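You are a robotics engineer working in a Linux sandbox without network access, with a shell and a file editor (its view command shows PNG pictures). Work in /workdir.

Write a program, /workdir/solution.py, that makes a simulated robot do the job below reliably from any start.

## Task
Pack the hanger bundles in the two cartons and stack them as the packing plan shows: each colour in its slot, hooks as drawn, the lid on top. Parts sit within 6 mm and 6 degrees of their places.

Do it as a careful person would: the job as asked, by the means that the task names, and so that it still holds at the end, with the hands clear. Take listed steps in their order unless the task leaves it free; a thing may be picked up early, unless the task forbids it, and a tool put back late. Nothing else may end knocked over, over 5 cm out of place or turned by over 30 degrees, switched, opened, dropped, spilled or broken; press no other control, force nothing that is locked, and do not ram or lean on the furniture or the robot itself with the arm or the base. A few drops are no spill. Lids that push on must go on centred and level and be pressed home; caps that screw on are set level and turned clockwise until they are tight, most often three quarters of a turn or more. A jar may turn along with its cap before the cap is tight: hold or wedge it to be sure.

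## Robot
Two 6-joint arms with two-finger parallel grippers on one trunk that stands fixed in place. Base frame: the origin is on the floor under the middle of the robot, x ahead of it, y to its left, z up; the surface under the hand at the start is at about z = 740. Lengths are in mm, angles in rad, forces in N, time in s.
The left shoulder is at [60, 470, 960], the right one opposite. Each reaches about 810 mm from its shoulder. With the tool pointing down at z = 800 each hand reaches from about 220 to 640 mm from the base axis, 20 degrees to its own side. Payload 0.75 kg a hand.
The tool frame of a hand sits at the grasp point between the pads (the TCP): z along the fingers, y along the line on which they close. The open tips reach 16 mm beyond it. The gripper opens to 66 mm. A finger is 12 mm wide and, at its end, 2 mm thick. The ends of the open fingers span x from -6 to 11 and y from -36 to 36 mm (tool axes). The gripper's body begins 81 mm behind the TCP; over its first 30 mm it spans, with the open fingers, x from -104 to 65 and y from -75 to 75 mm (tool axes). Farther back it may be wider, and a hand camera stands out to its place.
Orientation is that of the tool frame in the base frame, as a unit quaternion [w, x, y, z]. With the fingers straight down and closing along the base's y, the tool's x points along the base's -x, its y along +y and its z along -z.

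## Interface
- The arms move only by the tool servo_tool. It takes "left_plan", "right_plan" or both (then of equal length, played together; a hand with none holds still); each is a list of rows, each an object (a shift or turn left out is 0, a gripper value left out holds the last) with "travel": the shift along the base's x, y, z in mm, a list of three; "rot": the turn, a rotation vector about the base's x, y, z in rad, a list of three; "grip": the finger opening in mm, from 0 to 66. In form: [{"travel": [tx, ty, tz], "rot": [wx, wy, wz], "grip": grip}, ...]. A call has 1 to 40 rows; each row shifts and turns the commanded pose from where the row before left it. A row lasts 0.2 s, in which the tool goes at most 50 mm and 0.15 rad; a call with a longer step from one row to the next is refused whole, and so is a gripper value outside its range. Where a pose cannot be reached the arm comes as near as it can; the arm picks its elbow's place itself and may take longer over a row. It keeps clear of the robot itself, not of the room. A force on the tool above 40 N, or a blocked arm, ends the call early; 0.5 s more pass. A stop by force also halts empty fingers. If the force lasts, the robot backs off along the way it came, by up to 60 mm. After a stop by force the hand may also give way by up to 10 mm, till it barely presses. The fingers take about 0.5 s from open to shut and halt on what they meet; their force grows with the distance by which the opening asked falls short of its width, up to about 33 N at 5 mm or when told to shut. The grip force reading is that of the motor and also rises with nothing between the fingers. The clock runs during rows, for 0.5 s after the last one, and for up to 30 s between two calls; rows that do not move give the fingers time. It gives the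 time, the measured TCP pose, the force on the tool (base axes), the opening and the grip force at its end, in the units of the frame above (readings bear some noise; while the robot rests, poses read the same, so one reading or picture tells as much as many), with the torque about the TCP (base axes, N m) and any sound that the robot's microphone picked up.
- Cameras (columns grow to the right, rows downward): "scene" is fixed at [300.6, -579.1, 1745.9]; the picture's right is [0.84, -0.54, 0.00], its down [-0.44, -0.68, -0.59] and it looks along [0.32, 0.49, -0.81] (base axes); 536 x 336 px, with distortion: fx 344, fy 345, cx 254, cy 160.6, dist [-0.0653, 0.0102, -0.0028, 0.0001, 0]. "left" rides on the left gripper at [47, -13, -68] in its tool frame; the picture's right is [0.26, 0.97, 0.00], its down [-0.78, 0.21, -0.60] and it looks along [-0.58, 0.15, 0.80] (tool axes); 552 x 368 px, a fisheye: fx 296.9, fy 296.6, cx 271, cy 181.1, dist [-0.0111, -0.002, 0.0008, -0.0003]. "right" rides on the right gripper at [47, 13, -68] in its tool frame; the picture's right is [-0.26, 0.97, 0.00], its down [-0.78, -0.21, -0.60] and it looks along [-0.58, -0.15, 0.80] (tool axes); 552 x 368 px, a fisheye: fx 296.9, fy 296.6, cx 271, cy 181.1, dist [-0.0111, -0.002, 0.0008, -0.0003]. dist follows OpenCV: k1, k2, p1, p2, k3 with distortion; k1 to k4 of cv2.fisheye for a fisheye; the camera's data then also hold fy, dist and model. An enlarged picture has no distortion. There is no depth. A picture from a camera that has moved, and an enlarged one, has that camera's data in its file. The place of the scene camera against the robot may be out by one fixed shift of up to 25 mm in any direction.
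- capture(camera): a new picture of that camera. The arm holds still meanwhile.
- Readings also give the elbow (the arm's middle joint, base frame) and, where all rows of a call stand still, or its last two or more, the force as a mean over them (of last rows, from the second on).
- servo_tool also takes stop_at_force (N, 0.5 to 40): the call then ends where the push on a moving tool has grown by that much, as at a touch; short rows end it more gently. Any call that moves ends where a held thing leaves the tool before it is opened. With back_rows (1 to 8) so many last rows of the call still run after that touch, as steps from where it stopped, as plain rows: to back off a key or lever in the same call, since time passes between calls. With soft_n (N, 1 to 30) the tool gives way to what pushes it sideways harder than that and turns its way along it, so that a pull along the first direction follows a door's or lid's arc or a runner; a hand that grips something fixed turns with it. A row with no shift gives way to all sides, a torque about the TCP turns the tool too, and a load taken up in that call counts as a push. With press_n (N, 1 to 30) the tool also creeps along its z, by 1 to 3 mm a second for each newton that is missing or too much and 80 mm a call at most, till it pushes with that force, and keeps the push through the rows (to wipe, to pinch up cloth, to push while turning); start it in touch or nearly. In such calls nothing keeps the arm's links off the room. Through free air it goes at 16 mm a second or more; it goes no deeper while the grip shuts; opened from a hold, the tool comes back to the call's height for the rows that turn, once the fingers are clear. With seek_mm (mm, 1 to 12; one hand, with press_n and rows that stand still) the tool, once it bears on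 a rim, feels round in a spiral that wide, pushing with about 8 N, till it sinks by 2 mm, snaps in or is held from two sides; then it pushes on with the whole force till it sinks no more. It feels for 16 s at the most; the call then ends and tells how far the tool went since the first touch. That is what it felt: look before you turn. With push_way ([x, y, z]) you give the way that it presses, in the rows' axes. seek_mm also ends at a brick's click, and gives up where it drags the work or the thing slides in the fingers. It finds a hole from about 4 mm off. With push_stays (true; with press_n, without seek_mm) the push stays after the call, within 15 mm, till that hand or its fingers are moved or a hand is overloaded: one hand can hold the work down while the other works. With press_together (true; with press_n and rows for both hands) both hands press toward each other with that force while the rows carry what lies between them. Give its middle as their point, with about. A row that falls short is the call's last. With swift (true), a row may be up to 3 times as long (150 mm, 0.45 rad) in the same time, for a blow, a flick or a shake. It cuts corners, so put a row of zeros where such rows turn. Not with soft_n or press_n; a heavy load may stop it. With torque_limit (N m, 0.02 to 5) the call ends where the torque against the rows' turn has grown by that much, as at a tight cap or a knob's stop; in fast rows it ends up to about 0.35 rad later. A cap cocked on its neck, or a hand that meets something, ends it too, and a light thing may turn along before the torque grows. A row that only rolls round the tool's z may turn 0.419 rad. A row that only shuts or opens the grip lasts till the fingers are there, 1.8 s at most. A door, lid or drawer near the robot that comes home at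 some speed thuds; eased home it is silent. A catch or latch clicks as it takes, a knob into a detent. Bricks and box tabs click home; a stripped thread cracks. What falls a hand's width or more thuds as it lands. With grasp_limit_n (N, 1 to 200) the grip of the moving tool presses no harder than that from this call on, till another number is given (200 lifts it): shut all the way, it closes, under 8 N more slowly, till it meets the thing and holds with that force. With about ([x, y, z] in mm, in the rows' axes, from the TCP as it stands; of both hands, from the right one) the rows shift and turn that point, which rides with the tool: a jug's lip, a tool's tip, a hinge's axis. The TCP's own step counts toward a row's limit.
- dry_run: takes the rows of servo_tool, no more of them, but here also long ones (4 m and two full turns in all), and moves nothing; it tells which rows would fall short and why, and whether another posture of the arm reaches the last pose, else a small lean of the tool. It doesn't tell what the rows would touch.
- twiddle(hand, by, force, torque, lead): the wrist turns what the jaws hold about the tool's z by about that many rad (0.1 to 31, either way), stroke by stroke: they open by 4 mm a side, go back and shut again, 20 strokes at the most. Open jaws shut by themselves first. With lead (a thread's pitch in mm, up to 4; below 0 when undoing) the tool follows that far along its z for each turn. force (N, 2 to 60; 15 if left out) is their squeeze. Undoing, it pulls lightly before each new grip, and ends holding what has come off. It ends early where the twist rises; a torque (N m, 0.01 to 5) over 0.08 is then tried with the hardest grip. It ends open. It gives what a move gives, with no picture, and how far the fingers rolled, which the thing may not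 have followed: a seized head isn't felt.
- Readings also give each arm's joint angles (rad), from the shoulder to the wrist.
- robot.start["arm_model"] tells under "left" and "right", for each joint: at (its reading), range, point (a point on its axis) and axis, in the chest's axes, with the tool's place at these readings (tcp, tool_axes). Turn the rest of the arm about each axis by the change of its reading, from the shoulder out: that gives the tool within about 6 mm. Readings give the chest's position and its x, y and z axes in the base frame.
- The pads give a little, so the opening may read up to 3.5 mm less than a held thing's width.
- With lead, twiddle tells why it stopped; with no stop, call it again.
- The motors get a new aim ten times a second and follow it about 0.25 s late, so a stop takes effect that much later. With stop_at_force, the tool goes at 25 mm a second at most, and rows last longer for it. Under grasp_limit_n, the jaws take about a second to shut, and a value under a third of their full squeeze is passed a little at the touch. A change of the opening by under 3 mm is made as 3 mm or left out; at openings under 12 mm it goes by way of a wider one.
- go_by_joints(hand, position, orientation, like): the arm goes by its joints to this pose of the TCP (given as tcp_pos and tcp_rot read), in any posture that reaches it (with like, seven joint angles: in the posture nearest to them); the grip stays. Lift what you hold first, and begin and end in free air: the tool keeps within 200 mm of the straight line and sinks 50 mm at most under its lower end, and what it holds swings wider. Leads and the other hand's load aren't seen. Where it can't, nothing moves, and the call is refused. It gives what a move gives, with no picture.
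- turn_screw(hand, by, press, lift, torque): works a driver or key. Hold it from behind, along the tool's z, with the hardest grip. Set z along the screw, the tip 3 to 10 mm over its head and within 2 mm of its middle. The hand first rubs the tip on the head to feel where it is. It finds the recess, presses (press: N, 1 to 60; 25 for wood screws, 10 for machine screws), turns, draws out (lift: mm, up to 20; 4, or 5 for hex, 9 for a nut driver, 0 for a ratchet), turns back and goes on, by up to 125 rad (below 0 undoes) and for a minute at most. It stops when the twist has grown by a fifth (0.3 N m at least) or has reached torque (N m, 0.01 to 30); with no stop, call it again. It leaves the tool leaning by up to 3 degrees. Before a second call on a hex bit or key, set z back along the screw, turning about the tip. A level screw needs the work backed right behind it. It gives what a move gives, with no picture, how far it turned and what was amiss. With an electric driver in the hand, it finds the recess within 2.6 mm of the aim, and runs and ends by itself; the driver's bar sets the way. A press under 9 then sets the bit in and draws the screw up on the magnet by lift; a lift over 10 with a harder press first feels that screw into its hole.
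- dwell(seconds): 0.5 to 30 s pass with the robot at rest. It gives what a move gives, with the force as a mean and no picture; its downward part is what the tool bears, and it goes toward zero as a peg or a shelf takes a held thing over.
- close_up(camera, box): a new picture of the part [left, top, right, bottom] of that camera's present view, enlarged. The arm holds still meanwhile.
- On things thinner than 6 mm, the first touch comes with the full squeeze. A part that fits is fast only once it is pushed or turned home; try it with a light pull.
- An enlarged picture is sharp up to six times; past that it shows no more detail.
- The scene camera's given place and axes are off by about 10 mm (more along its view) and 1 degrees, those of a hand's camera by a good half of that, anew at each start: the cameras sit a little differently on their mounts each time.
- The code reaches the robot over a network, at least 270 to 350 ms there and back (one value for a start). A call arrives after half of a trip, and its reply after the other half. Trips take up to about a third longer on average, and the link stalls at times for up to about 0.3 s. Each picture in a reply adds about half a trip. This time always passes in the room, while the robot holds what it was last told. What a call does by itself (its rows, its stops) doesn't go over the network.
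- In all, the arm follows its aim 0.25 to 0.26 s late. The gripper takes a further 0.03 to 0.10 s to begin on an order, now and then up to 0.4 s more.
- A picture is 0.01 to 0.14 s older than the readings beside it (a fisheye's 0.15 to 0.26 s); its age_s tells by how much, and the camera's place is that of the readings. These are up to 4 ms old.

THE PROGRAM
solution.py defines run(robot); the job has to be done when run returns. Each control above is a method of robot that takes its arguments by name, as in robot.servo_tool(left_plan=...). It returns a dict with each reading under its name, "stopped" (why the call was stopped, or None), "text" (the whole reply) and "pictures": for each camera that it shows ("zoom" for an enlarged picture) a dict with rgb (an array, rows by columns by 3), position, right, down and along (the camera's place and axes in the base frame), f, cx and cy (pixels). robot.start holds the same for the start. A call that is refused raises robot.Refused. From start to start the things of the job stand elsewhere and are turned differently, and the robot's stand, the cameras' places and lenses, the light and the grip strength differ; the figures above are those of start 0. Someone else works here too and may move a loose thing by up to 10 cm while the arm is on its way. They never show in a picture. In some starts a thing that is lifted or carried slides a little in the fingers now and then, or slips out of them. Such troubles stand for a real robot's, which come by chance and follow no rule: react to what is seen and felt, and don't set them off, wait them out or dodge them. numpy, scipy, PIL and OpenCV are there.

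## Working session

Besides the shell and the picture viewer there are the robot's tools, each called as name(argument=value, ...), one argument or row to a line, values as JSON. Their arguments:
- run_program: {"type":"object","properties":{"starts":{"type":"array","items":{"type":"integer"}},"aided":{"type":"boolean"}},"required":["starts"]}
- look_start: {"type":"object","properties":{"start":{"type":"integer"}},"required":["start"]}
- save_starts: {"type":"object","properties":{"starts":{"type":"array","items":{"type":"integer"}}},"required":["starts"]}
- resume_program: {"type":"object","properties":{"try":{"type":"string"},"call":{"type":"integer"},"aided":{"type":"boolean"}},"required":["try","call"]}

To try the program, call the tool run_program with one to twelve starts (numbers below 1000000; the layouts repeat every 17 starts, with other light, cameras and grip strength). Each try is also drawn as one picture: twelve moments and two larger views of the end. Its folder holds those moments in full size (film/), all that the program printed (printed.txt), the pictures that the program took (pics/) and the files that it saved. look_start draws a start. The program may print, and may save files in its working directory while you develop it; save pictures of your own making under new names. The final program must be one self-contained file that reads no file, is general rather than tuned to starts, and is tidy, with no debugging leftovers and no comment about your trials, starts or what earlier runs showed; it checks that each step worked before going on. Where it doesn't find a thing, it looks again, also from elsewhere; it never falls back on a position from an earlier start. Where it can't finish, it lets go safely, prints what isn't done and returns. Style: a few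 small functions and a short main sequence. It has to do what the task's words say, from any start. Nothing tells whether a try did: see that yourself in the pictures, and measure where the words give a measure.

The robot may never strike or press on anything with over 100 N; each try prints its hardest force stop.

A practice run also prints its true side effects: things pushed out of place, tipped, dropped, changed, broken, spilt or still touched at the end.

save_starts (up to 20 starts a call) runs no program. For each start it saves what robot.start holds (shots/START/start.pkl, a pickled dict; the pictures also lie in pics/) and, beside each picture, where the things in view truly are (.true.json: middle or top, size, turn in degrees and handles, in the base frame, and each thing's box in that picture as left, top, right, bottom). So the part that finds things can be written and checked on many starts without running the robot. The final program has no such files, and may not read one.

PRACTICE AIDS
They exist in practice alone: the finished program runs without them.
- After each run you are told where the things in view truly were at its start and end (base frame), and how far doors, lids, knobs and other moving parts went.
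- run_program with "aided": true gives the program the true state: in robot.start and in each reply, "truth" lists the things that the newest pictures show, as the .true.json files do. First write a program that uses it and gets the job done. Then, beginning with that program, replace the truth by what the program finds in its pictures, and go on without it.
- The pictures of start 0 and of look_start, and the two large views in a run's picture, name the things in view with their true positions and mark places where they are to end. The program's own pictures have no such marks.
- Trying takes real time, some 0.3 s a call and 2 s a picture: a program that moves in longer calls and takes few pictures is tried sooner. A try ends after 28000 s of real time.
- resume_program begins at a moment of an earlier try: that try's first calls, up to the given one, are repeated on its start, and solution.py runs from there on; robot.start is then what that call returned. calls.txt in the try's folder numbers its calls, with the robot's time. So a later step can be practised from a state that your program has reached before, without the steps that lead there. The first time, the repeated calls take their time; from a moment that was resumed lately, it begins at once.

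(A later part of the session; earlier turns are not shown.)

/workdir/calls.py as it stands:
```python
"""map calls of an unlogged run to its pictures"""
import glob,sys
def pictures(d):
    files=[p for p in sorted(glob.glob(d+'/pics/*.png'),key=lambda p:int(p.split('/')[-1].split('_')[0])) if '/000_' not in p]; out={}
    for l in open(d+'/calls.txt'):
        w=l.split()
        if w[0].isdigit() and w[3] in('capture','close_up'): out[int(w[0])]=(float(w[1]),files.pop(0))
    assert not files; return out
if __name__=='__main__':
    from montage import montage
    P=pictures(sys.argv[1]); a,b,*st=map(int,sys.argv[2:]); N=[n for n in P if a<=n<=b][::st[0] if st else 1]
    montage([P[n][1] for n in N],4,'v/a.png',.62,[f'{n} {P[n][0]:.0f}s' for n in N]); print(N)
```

View /workdir/runs/032_start142/film.png

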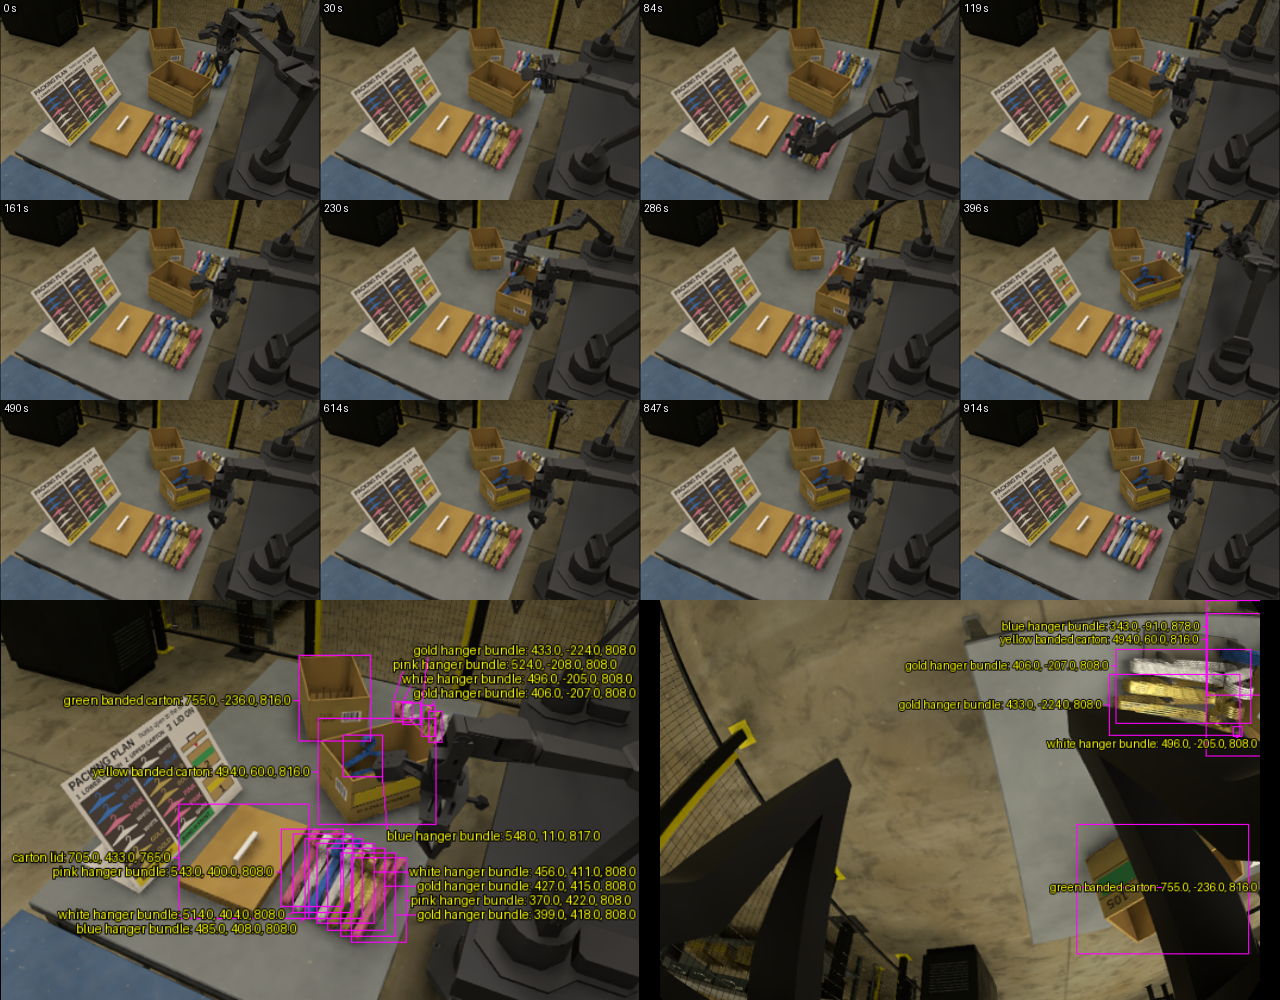

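```bash
cd /workdir; cat src/80_job.py
```

```text
# ------------------------------------------------------------------- the job

SKIN = np.vstack([apply(T, grid(np.linspace(-1, 1, 2 + int(half_sizes(T)[0])), np.linspace(-.9, .9, 13), (-1, 1)))
                  for T in BUNDLE.boxes])
PITCHES = np.arange(-14, 15, 2)
SWINGS = pose(z=106) @ move(RY, PITCHES[:, None] * DEG) @ pose(0, np.linspace(-1.5, 1.5, 13), -106)


class Grip:
    """How a bundle sits in the tapered fingers: their opening, and the stripes of its hangers in the hand's camera."""

    def __init__(self, view, bundle):
        self.pose, self.width = inv(view.pose()) @ bundle.pose(), view.eye.width
        points = apply(self.pose, SKIN)
        self.skin = SKIN[~view.covers(points) & ~(hits(points, self.pose @ BUNDLE.boxes) > 2).any(0) & (norm(points) < 135)]
        self.pattern = self.stripes(view, np.eye(4)[None])[0]

    def stripes(self, view, moves):
        slope = cv2.Sobel(cv2.GaussianBlur(np.log(view.channels[..., LIGHT] + .02), (1, 5), 0), -1, 1, 0) / 8
        slope /= np.sqrt(cv2.blur(slope ** 2, (15, 15)) + 1e-4)
        return cv2.remap(slope, view.project(apply(self.pose @ moves, self.skin)).astype(np.float32), None, cv2.INTER_LINEAR)

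    def matches(self, view):
        """How well the hooks and how well the frames match their pattern at each pitch."""
        stripes, hooks = np.array([self.stripes(view, row) for row in SWINGS]), self.skin[:, 2] > 84
        for now, before in ((stripes[..., part], self.pattern[part]) for part in (hooks, ~hooks)):
            yield ((now @ before + 1) / (norm(now) * norm(before) + 1)).max(1)

    def kept(self, view):
        (hooks, frames), level = self.matches(view), abs(PITCHES) < 3
        return (abs(view.eye.width - self.width) < .45 and hooks[level].max() > .5
                and frames[level].max() > max(.5, frames.max() - .015))


class Packer:
    """Moves things from station to station."""

    def __init__(self, scene):
        self.scene, self.spot, self.grip, self.located, self.widest = scene, None, None, False, 0

    def holds(self, arm, thing):
        return thing.base is arm and .55 * thing.shape.thick < arm.width < thing.shape.thick + 7

    def steady(self, arm, thing):
        """Make sure that a thing is in the hand, and tell whether it still sits there as it was located."""
        if not self.holds(arm, thing):
            raise Trouble(f'the {thing.name} is not in the hand')
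        if thing.shape is BUNDLE:
            view = self.scene.look(arm)
            self.located &= self.grip is None or self.grip.kept(view)
            self.grip = Grip(view, thing)
        return self.located

    def locate(self, arm, thing, precision):
        """Measure a carton or the lid; a bundle is known from its rack."""
        if thing.shape is not BUNDLE:
            self.scene.measure(arm, precision, thing)

    def take(self, arm, thing, grasp, station):
        scene, shape = self.scene, thing.shape
        scene.park(arm.other)
        scene.travel(arm, thing.pose() @ grasp @ shape.back, grip=shape.wide)
        self.locate(arm, thing, 1.3)
        arm.settle(thing.pose() @ grasp @ shape.back, (2.5, 2, 4))
        arm.go(thing.pose() @ grasp @ move(Z, -14), speed=16)
        self.locate(arm, thing, 1.5)
        arm.go(thing.pose() @ grasp, speed=16, grip=shape.snug)
        arm.settle(thing.pose() @ grasp, (2, 1, 1.5))
        start, tools = thing.pose(), station.poses() @ grasp
        arm.grip(0)
        off = log(inv(arm.tool()) @ start @ grasp) * [1, 0, 1, 0, 1, 0]
        thing.base, thing.offset, thing.fallen = arm, exp(off) @ inv(grasp), False
        self.grip, self.located, self.widest = None, True, max(BUNDLE.thick, arm.width + .4)
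        self.steady(arm, thing)
        arm.go(tools[1], raised(tools[2], 130 * abs(grasp[2, 1])))
        self.steady(arm, thing)
        self.locate(arm, thing, 2.5)

    def put(self, arm, thing, station):
        scene, shape, exact = self.scene, thing.shape, station.base in self.scene.cartons
        if exact and shape is LID:
            scene.measure(arm, 1, station.base)  # before the lid hides it
        scene.travel(arm, station.poses()[2] @ inv(thing.offset), thing, speed=42 if shape is BUNDLE else 28)
        for _ in range(3):
            things = [thing] * (not self.steady(arm, thing) or shape is not BUNDLE)
            things += [station.base] * (exact and shape is not LID)
            if things:
                scene.measure(arm, (1.3 if shape is BUNDLE else .9) if exact else 2.5, *things)
            self.located, tools = True, station.poses() @ inv(thing.offset)
            if exact and shape is BUNDLE and arm.width > self.widest or not within_reach(arm.solve(tools), 4 * DEG).all():
                raise Trouble(f'the {thing.name} has slid in the fingers')
            if self.insert(arm, thing, *tools) and not self.shoved(arm, thing, station):
                self.release(arm, thing, station)
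            if not self.holds(arm, thing):
                return self.leave(arm, thing, station)
            arm.go(raised(arm.tool(), max(0, (tools[1] - arm.tool())[2, 3])), tools[2])
            self.located = False
        raise Trouble(f'the {thing.name} does not go in')

    def insert(self, arm, thing, bottom, hover, top):
        """Whether a thing goes down to its place without standing on something or moving in the fingers."""
        with suppress(Trouble):
            arm.settle(top, (1.5, 3, 5), thing.offset, thing.shape.feet)
            if self.lower(arm, thing, top, hover, 50, 25):
                arm.settle(hover, (1.5 if thing.shape is BUNDLE else .9, .9, 2.5), thing.offset, thing.shape.feet)
                if self.steady(arm, thing):
                    via = self.sways(thing, hover) if thing.shape is BUNDLE else ()
                    return self.lower(arm, thing, hover, bottom, 25, 6.5, via) and self.steady(arm, thing)
        return False

    def sways(self, thing, hover):
        """Tool poses that sink past the tips of the teeth with the wrist swaying, so that a bundle finds its slot."""
        wrist = apply(inv(thing.offset), [(0, 0, -200)])[0]
        pivot, turns = thing.offset @ pose(*wrist), move(RX, 3.8 / wrist[2] * np.r_[(-1) ** np.arange(14), 0])
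        return raised(hover, -np.linspace(5, 15, 15)) @ pivot @ turns @ inv(pivot)

    def lower(self, arm, thing, top, bottom, stage, speed, via=()):
        """Go down in stages of at most that many mm; False where the hand lags behind."""
        for target in np.linspace(top, bottom, 2 + int((top - bottom)[2, 3] / stage))[1:]:
            arm.go(*via, target, speed=speed)
            if ((arm.tool() - target) @ thing.offset)[2, 3] > 3.8 + stage / 12:
                return False
            via = ()
        return True

    def shoved(self, arm, thing, station):
        """Whether a bundle has pushed its carton aside, as it does when one end stays on a tooth."""
        if thing.shape is not BUNDLE or station.base.shape is RACK:
            return False
        before = station.base.pose()
        self.scene.measure(arm, 2, station.base)
        return abs((inv(before) @ station.base.pose())[0, 3]) > 3

    def release(self, arm, thing, station):
        """Open the fingers; shut them again just above a bundle, which may have stayed between them."""
        if thing.shape is BUNDLE and station.base.shape is RACK:
            arm.go(raised(arm.tool(), -7), speed=8)
        arm.grip(thing.shape.loose)
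        if thing.shape is BUNDLE:
            tips = apply(inv(station.base.pose() @ station.rest) @ arm.tool(), [(3.4, 0, 16)])[0, 2]
            arm.go(raised(arm.tool(), max(0, OVER_HOOK - tips)))
            arm.grip(0)

    def leave(self, arm, thing, station):
        """Draw back and see that the thing sits in its place."""
        scene, shape, stacked = self.scene, thing.shape, isinstance(station.base, Thing)
        rest = station.base.pose() @ station.rest
        thing.rest_on(station.base if shape is BUNDLE else Place(rest, JUST_PUT if stacked else SET_DOWN), rest)
        arm.go(arm.tool() @ shape.back)
        if shape is BUNDLE:
            return scene.confirm(arm, thing)
        scene.measure(arm, 1.3, thing, *[station.base] * (stacked and shape is CARTON))
        off = apply(inv(station.base.pose() @ station.rest) @ thing.pose(), shape.feet) - shape.feet
        if stacked and (abs(off) > (5, 5, 4)).any():
            thing.rest_on(Place(thing.pose(), RESTING), thing.pose())
            raise Trouble(f'the {thing.name} is not seated')

    def put_aside(self, arm, thing):
        """Put a thing that is still held on a stop."""
        scene, grasp, stops = self.scene, inv(thing.offset), self.scene.stops(thing)
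        ways = np.reshape([stop.poses() for stop in stops], (-1, 3, 4, 4))
        costs = reach_costs([arm], thing.shape, ways, grasp[None])[:, 0] + norm((ways[:, 0] - thing.pose())[:, :3, 3]) / 800
        usable = (stops[i] for i in np.argsort(costs) if costs[i] < np.inf and scene.fits(arm, thing, grasp, stops[i]))
        for stop in islice(usable, 3):
            if self.holds(arm, thing):
                with suppress(Trouble):
                    arm.go(scene.open_way(thing, Station(thing, hover=0)).poses()[2] @ inv(thing.offset))
                with suppress(Trouble):
                    self.put(arm, thing, scene.open_way(thing, stop))

    def let_go(self):
        """Set down what is held, open the hands and draw them back from the things."""
        for arm in self.scene.arms:
            for thing in self.scene.things:
                if self.holds(arm, thing):
                    arm.play([{'travel': [0, 0, -10]}] * 40, stop_at_force=12)
                if thing.base is arm:
                    thing.rest_on(Place(thing.pose(), RESTING), thing.pose())
                    thing.misses, thing.fallen = LOST, thing.shape is not BUNDLE
            if arm.width < BUNDLE.loose:
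                arm.grip(BUNDLE.wide)
            if gaps(arm.tool()[:3, 3], self.scene.hulls()) < 10:
                with suppress(Trouble):
                    arm.go(arm.tool() @ CARTON.back)

    def bring(self, thing, goals):
        """Move a thing, by way of stops if need be, until it is in one of the goals."""
        scene, later = self.scene, []
        for _ in range(10):
            scene.explore()
            self.put_back(scene.cartons[0])
            try:
                moved, arm, grasp, (start, station, *later) = scene.next_move(thing, goals, later[:-1] + scene.stops(thing))
                self.take(arm, moved, grasp, start)
                self.put(arm, moved, station)
                if station in goals:
                    return
            except Trouble as trouble:
                print(f'{trouble}: trying again')
                for held in scene.things:
                    if held.base in scene.arms:
                        self.put_aside(held.base, held)
                self.let_go()
        raise Trouble(f'the {thing.name} is not in its place')

    def stand(self, carton, spot):
        self.spot = None
        self.bring(carton, [spot])
        self.spot = spot

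    def put_back(self, carton):
        """Return a carton that was moved off the stack's spot while still empty."""
        empty = not any(thing.base is carton for thing in self.scene.things)
        if self.spot and empty and norm((carton.pose() - self.spot.poses()[0])[:3, 3]) > 25:
            self.stand(carton, self.spot)

    def pack(self, carton, bundles):
        """Fill the slots towards the arm that serves them; a bundle may come in over a nearer, empty one."""
        shoulder = min((arm.links[:3] for arm in self.scene.arms),
                       key=lambda point: 2 * norm(point - carton.centre()) + norm(point - bundles[0].centre()))
        slots = list(range(7))[::1 if apply(inv(carton.pose()), [shoulder])[0, 1] < 0 else -1]
        for i, slot in enumerate(slots):
            self.bring(bundles[slot], [in_carton(carton, slot, entry) for entry in slots[i:]])

    def stack(self, lower, upper):
        self.bring(upper, [on_carton(lower, NESTED)])
        upper.base = upper.base.again(RESTING)
        lower.rest_on(upper, lower.pose())


def share_out(plan, racks, bundles):
    """The bundles for the slots of each carton, from the rack that suits it best."""
    tiers, left = [], list(bundles)
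    for colours in plan:
        rack = max(racks, key=lambda rack: (Counter(colours) & Counter(b.colour for b in left if b.base is rack)).total())
        tiers.append([])
        for colour in colours:
            tiers[-1].append(max((b for b in left if b.colour == colour), key=lambda b: b.base is rack))
            left.remove(tiers[-1][-1])
    return tiers


def do_job(scene, packer, to_do):
    """Do the steps in their order and strike each from the list."""
    tiers = share_out(scene.take_stock(), scene.racks, scene.bundles())
    lower, upper = scene.cartons
    packer.stand(lower, on_table(*scene.stack_spot(lower, upper, scene.lid, tiers)))
    packer.pack(lower, tiers[0])
    to_do.pop(0)
    packer.stack(lower, upper)
    to_do.pop(0)
    packer.pack(upper, tiers[1])
    to_do.pop(0)
    packer.bring(scene.lid, [on_carton(upper, LID_SEAT, turn) for turn in TURNS])
    to_do.pop(0)


def run(robot):
    scene = Scene(robot)
    packer = Packer(scene)
    to_do = ['packing the lower carton', 'stacking the cartons', 'packing the upper carton', 'putting the lid on']
    try:
        do_job(scene, packer, to_do)
    except (Trouble, robot.Refused) as trouble:
        print(f'Not done: {", ".join(to_do)} ({trouble})')
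        packer.let_go()
    for arm in scene.arms:
        with suppress(Trouble):
            scene.park(arm)
```

```bash
cd /workdir; cat src/70_scene.py src/65_reading.py
```

```text
# --------------------------------------------------------------------- scene

SURENESS = {'blue': 1, 'pink': 1, None: .8, 'gold': .6, 'white': .3}  # card looks golden and the table white
AREAS = [grid((230, 950), ys, (TABLE, 900)) for ys in ((-620, 150), (-150, 620))]
INNER_WALLS = np.vstack([grid((-133, 133), range(-80, 81, 20), (100, 130)),
                         grid(range(-120, 121, 20), (-86, 86), (100, 130))])
JUST_FOUND = spread(50, 50, .4, .05, .05, 12)
ASKEW = spread(0, 0, 40, 25, 25, 0)  # what has fallen may lie on something
RESTING = spread(1.5, 1.5, .4, .1, .1, .5)
JUST_PUT = spread(3, 3, 3, 1.3, 1.3, 1.2)
LOST = 3  # views in a row that must miss a thing before its place is given up


class Eyes(Planner):
    """Moves the cameras and keeps the known things and the calibration up to date from each picture."""

    def __init__(self, robot):
        super().__init__([Arm(robot, name) for name in ('left', 'right')])
        self.robot, self.camera = robot, SceneCamera(robot.start['pictures']['scene'])
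        self.overview = View(robot.start['pictures']['scene'], self.camera)
        self.survey, self.marks, self.votes = Survey(self.arms + [self.camera]), [], defaultdict(Counter)

    def travel(self, arm, T, load=None, **options):
        goal = arm.solve(T)
        held = (load.shape, load.offset) if load else ()
        path = route(arm, arm.q, goal, self.obstacles(arm, load), *held, rounds=5) if within_reach(goal, 2 * DEG) else None
        if path is None:
            raise Trouble(f'no way for the {arm.name} arm')
        arm.follow(path, **options)

    def park(self, *arms):
        for arm in arms:
            T = pointing(270, 540 * arm.side, 1100, 0)
            if norm((arm.tool() - T)[:3, 3]) > 30:
                self.travel(arm, T, grip=66)

    def aim(self, arm, point, distance, marks=()):
        """Bring a hand's camera to a new view of a point that shows much of the marks; False if there is none."""
        around, spin = RANDOM.uniform(-np.pi, np.pi, (2, 4000))
        cameras = (pose(*point, around) @ move(RY, np.arccos(RANDOM.uniform(.35, 1, 4000)))
                   @ move(Z, distance * RANDOM.uniform(.8, 1.2, 4000)) @ move(RX, np.pi) @ move(RZ, spin) @ move(RX, -.17))
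        q = arm.solve(cameras @ inv(arm.mount()))
        costs = strain(q) + abs(norm((q - arm.q) * JOINT_MM) - 350) / 500
        best = np.argsort(costs)[:min(200, np.isfinite(costs).sum())]
        best = best[gaps(np.hstack(body_points(arm, q[best])), self.obstacles(arm)).min(-1, initial=999) > 50][:80]
        screens = self.screens(arm)
        for i in sorted(best, key=lambda i: costs[i] - sum(len(m.plain(cameras[i], screens)) ** .5 for m in marks))[:3]:
            path = route(arm, arm.q, q[i], self.obstacles(arm))
            if path is not None:
                arm.follow(path, grip=66, rest=1)
                return True
        return False

    def screens(self, eye, *without):
        """Boxes that may hide things from an eye."""
        return np.vstack([arm.boxes() for arm in self.arms if arm is not eye] + [
            thing.pose() @ thing.shape.boxes for thing in self.things if thing not in without])

    def look(self, arm):
        view = View(self.robot.capture(camera=arm.name)['pictures'][arm.name], arm)
        if arm.width > 60:
            sight_fingers(self.survey, view)
        view.cover_fingers()
        return view

    def zoom(self, points):
        pixels = self.overview.project(apply(inv(self.overview.pose()), points))
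        size = np.array(self.overview.covered.shape[::-1]) - 1
        corners = [*np.clip(pixels.min(0) - 6, 0, size - 40), *np.clip(pixels.max(0) + 6, 40, size)]
        reply = self.robot.close_up(camera='scene', box=[float(value) for value in corners])
        return View(reply['pictures']['zoom'], self.camera)

    def study(self, view):
        for thing in self.things:
            too_near = thing.shape is BUNDLE and norm(thing.centre() - view.pose()[:3, 3]) < 160
            if isinstance(thing.base, Place) and not too_near and (thing.shape is not RACK or self.marks):
                self.sight(view, thing)
        return view

    def sight(self, view, thing, narrow=1, sure=0):
        """Look for a thing where it is expected and, if it is there, learn from it."""
        parts = [part for part in self.things if part.base is thing and thing.shape is RACK]
        shape = joined([part.model(part.offset) for part in [thing] + parts])
        guess, cov = self.survey.expect(view, thing.base)
        cov = cov * narrow + RESTING * (thing.shape is RACK) + inv(thing.base.doubt) * (thing.shape is BUNDLE) / 2
        fit = Fit(view, shape, guess, cov, inv(view.pose()) @ grown(self.screens(view.eye, thing, *parts), 1.5))
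        if fit.share < thing.shape.trust + sure or fit.count < 25 + 700 * sure:
            thing.misses += len(fit.edges) > 80 and fit.share < .6 * thing.shape.trust
            if len(fit.edges) > 80 and thing.base not in self.survey.spans:
                thing.base.doubt = thing.base.doubt / 3  # search more widely next time
            return False
        self.survey.add(fit, thing.base)
        thing.misses = 0
        self.read(view, thing, view.pose() @ fit.pose @ thing.offset)
        return True

    def read(self, view, thing, T):
        """Count the votes of the marks on a thing that the view shows at that pose."""
        camera, screens = thing.pose() @ inv(T) @ view.pose(), self.screens(view.eye)
        for mark in self.marks:
            if mark.thing is thing:
                tints = view.tints(mark.plain(camera, screens))
                self.votes[mark.question].update(mark.meanings[tint] for tint in tints if tint in mark.meanings)

    def views(self, arm, things):
        """Pictures of things: from an arm as it stands, from the scene camera, and from the other arm."""
        points = np.vstack([surface(thing.pose() @ thing.shape.hull, 400) for thing in things])
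        marks = [Mark(t, t.shape.edges[::6, :3], normal=(0, 1, 0) if t.shape is BUNDLE else None) for t in things]
        small = things[0].shape is BUNDLE
        yield self.look(arm)
        for i in range(5):
            if i == 3 * small:
                yield self.zoom(points)
            elif self.aim(arm.other, *((things[0].centre(), 280) if small else (points.mean(0), 400)), marks):
                yield self.look(arm.other)

    def measure(self, arm, precision, *things):
        """Locate things anew, in the hand or at rest, to about that many mm."""
        holds = {thing: thing.offset for thing in things if thing.base is arm}
        for thing in things:
            thing.misses = 0
            if thing in holds:
                thing.rest_on(Place(thing.pose(), carried(inv(thing.offset), thing.shape.give)), thing.pose())
            elif thing.base in self.survey.spans:
                thing.base = Place(thing.base.pose(), JUST_PUT) if thing.fallen else thing.base.again(RESTING)
        try:
            for view in self.views(arm, things):
                for thing, hold in holds.items():
                    thing.offset = inv(thing.base.first) @ arm.pose() @ hold  # a resting arm creeps
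                self.study(view)
                vague = {thing: self.survey.vagueness(thing.base, thing.shape.feet) / precision for thing in things}
                if max(vague.values()) < 1 or any(thing.misses >= LOST for thing in things):
                    break
        finally:
            for thing in holds:
                self.survey.forget(thing.base)
                thing.rest_on(arm, thing.pose())
        self.park(arm.other)
        for thing in things:
            if thing.misses >= LOST or vague[thing] > 1.6:
                thing.misses = LOST
                raise Trouble(f'the {thing.name} is not seen where it should be')


class Scene(Eyes):
    """Finds the things and reads the plan."""

    def __init__(self, robot):
        super().__init__(robot)
        self.cartons, self.racks = [Thing('carton', CARTON) for _ in range(2)], [Thing('rack', RACK) for _ in range(2)]
        self.lid, self.card = Thing('lid', LID), Thing('packing plan', CARD)
        self.stock = [*self.cartons, self.lid, self.card, *self.racks]
        self.missing, self.views_taken = list(self.stock), Counter()
        self.marks = [*band_marks(*self.cartons), *band_marks(*self.cartons[::-1]), *plan_marks(self.card)]

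    def take_stock(self):
        """The carton of each tier with its colours from the back to the band."""
        for _ in range(3):
            self.explore()
            answers = {question: leader(votes) for question, votes in self.votes.items()}
            plan = [[answers[tier, slot] for slot in range(7)] for tier in range(2)]
            if sorted(plan[0] + plan[1]) == sorted(bundle.colour for bundle in self.bundles()):
                break
            for rack in self.racks:
                self.lose(rack)
        else:
            raise Trouble('the bundles do not match the plan')
        for thing in self.cartons + self.bundles():
            thing.offset = thing.offset @ move(RZ, answers[thing] + answers['hooks'] * (thing.shape is BUNDLE))
        corners = surface(self.hulls()[len(FIXED):], 400)[:, :2]
        self.table, self.marks = np.array([corners.min(0), corners.max(0)]), []
        self.cartons.sort(key=lambda carton: (carton is answers['yellow']) != (answers['band', 0] == 'yellow'))
        for carton, name in zip(self.cartons, ('lower carton', 'upper carton')):
            carton.name = name
        return plan

    def bundles(self):
        return [thing for thing in self.stock if thing.shape is BUNDLE]

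    def explore(self):
        """Look around until all things are found and read and the arms are calibrated."""
        for attempt in range(6):
            self.drop_missed()
            for thing in {mark.thing for mark in self.unread() if attempt in (2, 4)}:
                self.lose(thing)
            if self.missing:
                self.park(*self.arms)
                for area in AREAS:
                    self.discover(self.zoom(area))
            for arm in self.arms:
                for _ in range(14):
                    if wishes := self.wishes(arm):
                        self.park(arm.other)
                        self.inspect(arm, *wishes[RANDOM.integers(len(wishes))])
            if not self.missing and not self.unread():
                return
        raise Trouble(f'cannot make out the {(self.missing or [self.unread()[0].thing])[0].name}')

    def unread(self):
        return [mark for mark in self.marks if mark.thing in self.things and leader(self.votes[mark.question]) is None]

    def wishes(self, arm):
        """Points on an arm's side that its camera should see, with the distance and the marks there."""
        wishes, unread = [], self.unread()
        if self.views_taken[arm] < 10:
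            wishes += [(thing.centre(), 400) for thing in self.things if thing.shape in (CARTON, LID)]
        if self.views_taken[arm] >= 4:
            wishes += [(mark.centre(), 210 if mark.thing.shape is RACK else 350, [m for m in unread if m.thing is mark.thing])
                       for mark in unread]
        wishes += [(thing.centre(), 350) for thing in self.things
                   if thing.fallen and self.survey.vagueness(thing.base, thing.shape.feet) > 1.2]
        for thing in self.missing * 2:
            anywhere = RANDOM.uniform([300, 0, 800], [850, 450, 800]) * [1, arm.side, 1]
            wishes.append((thing.centre() if thing.base else anywhere, 420))
        return [wish for wish in wishes if wish[0][1] * arm.side > -170]

    def inspect(self, arm, *wish):
        if self.aim(arm, *wish):
            self.discover(self.look(arm))
            self.views_taken[arm] += 1
            self.drop_missed()
        if self.missing:
            self.discover(self.zoom(AREAS[RANDOM.integers(2)]))

    def drop_missed(self):
        for thing in self.things:
            if thing.misses >= LOST:
                self.lose(thing)

    def lose(self, thing):
        self.missing.append(thing)
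        if self.marks:
            self.survey.forget(thing.base)
            thing.base = None
        if thing.shape is RACK:
            self.stock = [other for other in self.stock if other.base is not thing]
            self.marks = [mark for mark in self.marks if mark.thing is not thing]
        elif thing.shape is CARTON:
            self.votes[thing], self.votes['yellow'] = Counter(), Counter()

    def discover(self, view):
        self.study(view)
        search = Search(view) if self.missing else None
        for thing in self.missing:
            if thing.shape is BUNDLE:
                self.find_in_rack(view, thing)
                continue
            others = np.array([other.pose() for other in self.things] + [pose()])
            height = NESTED * any(other.base is thing and other.shape is CARTON for other in self.stock)
            height, apart = (RANDOM.choice((0, 0, 20, 45)), 80) if thing.fallen else (height, 150)
            places = search.racks() if thing.shape is RACK else search.places(thing.shape, height)
            free = (T for T in places if norm((T - others)[:, :2, 3]).min() > apart)
            any(self.try_place(view, thing, T) for T in islice(free, 3))

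    def find_in_rack(self, view, bundle):
        """Take a lost bundle to be in the nearest free slot that shows its colour."""
        back = inv(bundle.pose())
        for slot in sorted(self.stops(bundle), key=lambda slot: norm(log(back @ slot.poses()[0]) * [1, 1, 0, 0, 0, 50])):
            if leader(self.colours(view, slot.base, slot.rest), 5) == bundle.colour:
                bundle.base, bundle.offset, bundle.misses = slot.base, slot.rest, 0
                self.missing = [other for other in self.missing if other is not bundle]
                return

    def confirm(self, arm, bundle):
        """Look until a bundle's colour shows in its slot."""
        for _ in range(8):
            view = self.look(arm)
            if leader(self.colours(view, bundle), 2) == bundle.colour and self.stands_out(view, bundle):
                return
            self.aim(arm, bundle.centre(), 260, [Mark(bundle, CREST)])
        bundle.misses = LOST
        raise Trouble(f'the {bundle.name} is not in its slot')

    def stands_out(self, view, bundle):
        """Card looks golden too, but a gold bundle is greener than the walls of its carton."""
        if bundle.colour != 'gold' or bundle.base.shape is RACK:
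            return True
        crest, walls = (view.values(mark.plain(view.pose(), self.screens(view.eye)))[:, PINK]
                        for mark in (Mark(bundle, CREST), Mark(bundle.base, INNER_WALLS)))
        return len(walls) > 0 and np.median(crest) < np.median(walls) - .03

    def try_place(self, view, thing, T):
        """Take a missing thing to stand at a pose, if the view bears that out."""
        before = thing.base, thing.offset, self.stock, self.missing
        if thing.base and thing.shape is not CARD and np.cos(yaw_of(T) - yaw_of(thing.pose())) < 0:
            T = T @ move(RZ, np.pi)
        thing.base, thing.offset = Place(T, JUST_FOUND + ASKEW * thing.fallen), np.eye(4)
        self.missing = [other for other in self.missing if other is not thing]
        bundles = self.bundles_in(view, thing) if thing.shape is RACK else []
        self.stock = self.stock + bundles
        if len(bundles) == 7 * (thing.shape is RACK) and self.sight(view, thing, .04, .1):
            self.marks += hook_marks(thing, bundles)
            return True
        thing.base, thing.offset, self.stock, self.missing = before
        return False

    def bundles_in(self, view, rack):
        """Centre a rack on the seven slots in a row that most surely show bundles, and give these."""
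        row = [leader(self.colours(view, rack, pose(0, k * RACK_PITCH, RACK_FLOOR)), 5) for k in range(-5, 6)]
        first = np.convolve([SURENESS.get(colour, 0) for colour in row], np.ones(7), 'valid').argmax()
        rack.base = Place(rack.pose() @ move(Y, (first - 2) * RACK_PITCH), JUST_FOUND)
        return [Thing(f'{colour} bundle', BUNDLE, rack, slot, str(colour))
                for slot, colour in zip(RACK_SLOTS, row[first:]) if colour in COLOURS]

    def colours(self, view, thing, T=np.eye(4)):
        """The colours that a view shows along the top of a bundle at that pose on a thing."""
        return Counter(view.tints(Mark(thing, apply(T, CREST), near=np.inf).plain(view.pose(), self.screens(view.eye))))


# ------------------------------------------------------------------- reading

ARC = pose(0, 0, 84.5) @ move(RY, -35 * DEG)  # where a hook's closed side joins its neck


class Mark:
    """Points on a thing whose colours are votes on a question."""

    def __init__(self, thing, points, question=None, meanings=None, avoid=(), behind=(), near=900, normal=None):
        self.thing, self.points, self.question, self.meanings, self.near = thing, points, question, meanings, near
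        self.avoid, self.behind, self.normal = np.reshape(avoid, (-1, 4, 4)), np.reshape(behind, (-1, 4, 4)), normal

    def centre(self):
        return apply(self.thing.pose(), self.points).mean(0)

    def plain(self, camera, screens):
        """Those of the points, in a camera's frame, that are near, not seen edge-on, and not hidden or mimicked."""
        T = inv(camera) @ self.thing.pose()
        points = apply(T, self.points)
        facing = self.normal is None or abs(points @ T[:3, :3] @ self.normal) > .45 * norm(points)
        points = points[np.isnan(hits(points, T @ self.avoid)).all(0) & (norm(points) < self.near) & facing]
        if len(self.behind):
            points = points[(hits(points, T @ self.behind) < 0).any(0)]
        return points[~(hits(points, inv(camera) @ screens) > 2).any(0)] if len(points) else points


def band_marks(carton, other):
    """On which side a carton has its band, and which carton has the yellow one."""
    for turn in TURNS:
        points = apply(move(RZ, turn), grid(range(-110, 111, 20), -91, (80, 95)))
        yield Mark(carton, points, carton, {'yellow': turn, 'green': turn, 'gold': np.pi - turn})
        yield Mark(carton, points, 'yellow', {'yellow': carton, 'green': other})


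def plan_marks(card):
    """The band and the seven colours of each tier, and which way the hooks are drawn."""
    rows = 36 + 30.2 * np.arange(7)[::-1]
    for tier, x in enumerate((-158, -9.5)):
        strip = grid(x + np.array([-39, -36, 88, 91]), 0, (16, 20, 24, 28))
        yield Mark(card, apply(CARD_LEAN, strip), ('band', tier), {c: c for c in ('yellow', 'green')})
        for slot, z in enumerate(rows):
            drawing = grid(x + np.arange(-15, 16, 5), 0, (z + 4, z + 7))
            yield Mark(card, apply(CARD_LEAN, drawing), (tier, slot), {c: c for c in COLOURS})
        for turn in TURNS:
            hooks = grid(x + np.cos(turn) * np.array([2.8, 4]), 0, rows + 17.3)
            yield Mark(card, apply(CARD_LEAN, hooks), 'hooks', dict.fromkeys(('blue', 'pink', 'gold'), turn), near=410)


def hook_marks(rack, bundles):
    """On which side each hook is closed: there its colour shows, on the open side what lies behind."""
    sides = [(bundle, turn, bundle.offset @ move(RZ, turn) @ ARC) for bundle in bundles for turn in TURNS]
    for bundle, turn, T in sides:
        avoid = [other @ box((0, 22), (-10, 10), (-4.5, 4.5)) for _, _, other in sides if other is not T]
        avoid += [b.offset @ grown(part, 1.2) for b in bundles if b.colour == bundle.colour for part in BUNDLE.boxes]
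        behind = [b.offset @ grown(part, -1) for b in bundles if b.colour != 'white' for part in BUNDLE.boxes]
        telling = [colour for colour in COLOURS if (bundle.colour, colour) != ('gold', 'white')]  # gold mirrors the room
        meanings = {colour: turn if colour == bundle.colour else np.pi - turn for colour in telling}
        yield Mark(rack, apply(T, grid((8, 11, 14, 17), (-6, -3, 0, 3, 6), 0)), bundle, meanings, avoid,
                   behind if bundle.colour == 'white' else (), 450, T[:3, Z])


def leader(votes, lead=12):
    """The answer that has a clear lead, or None."""
    (first, most), (_, second) = (votes.most_common(2) + [(None, 0)] * 2)[:2]
    return first if most >= lead + 1.5 * second else None
```

```bash
cd /workdir; export OMP_NUM_THREADS=1; python3 calls.py runs/032_start142 118 171; cp v/a.png v/a1.png; python3 calls.py runs/032_start142 173 215; cp v/a.png v/a2.png; ls runs/032_start142/film
```

```text
[118, 124, 130, 132, 134, 135, 136, 141, 144, 145, 150, 152, 157, 159, 161, 162, 167, 170, 171]
[173, 175, 177, 181, 182, 184, 186, 188, 189, 191, 198, 199, 201, 202, 204, 205, 207, 208, 210, 211, 213, 214]
00_0s.png
01_30s.png
02_84s.png
03_119s.png
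04_161s.png
05_230s.png
06_286s.png
07_396s.png
08_490s.png
09_614s.png
10_847s.png
11_914s.png
```

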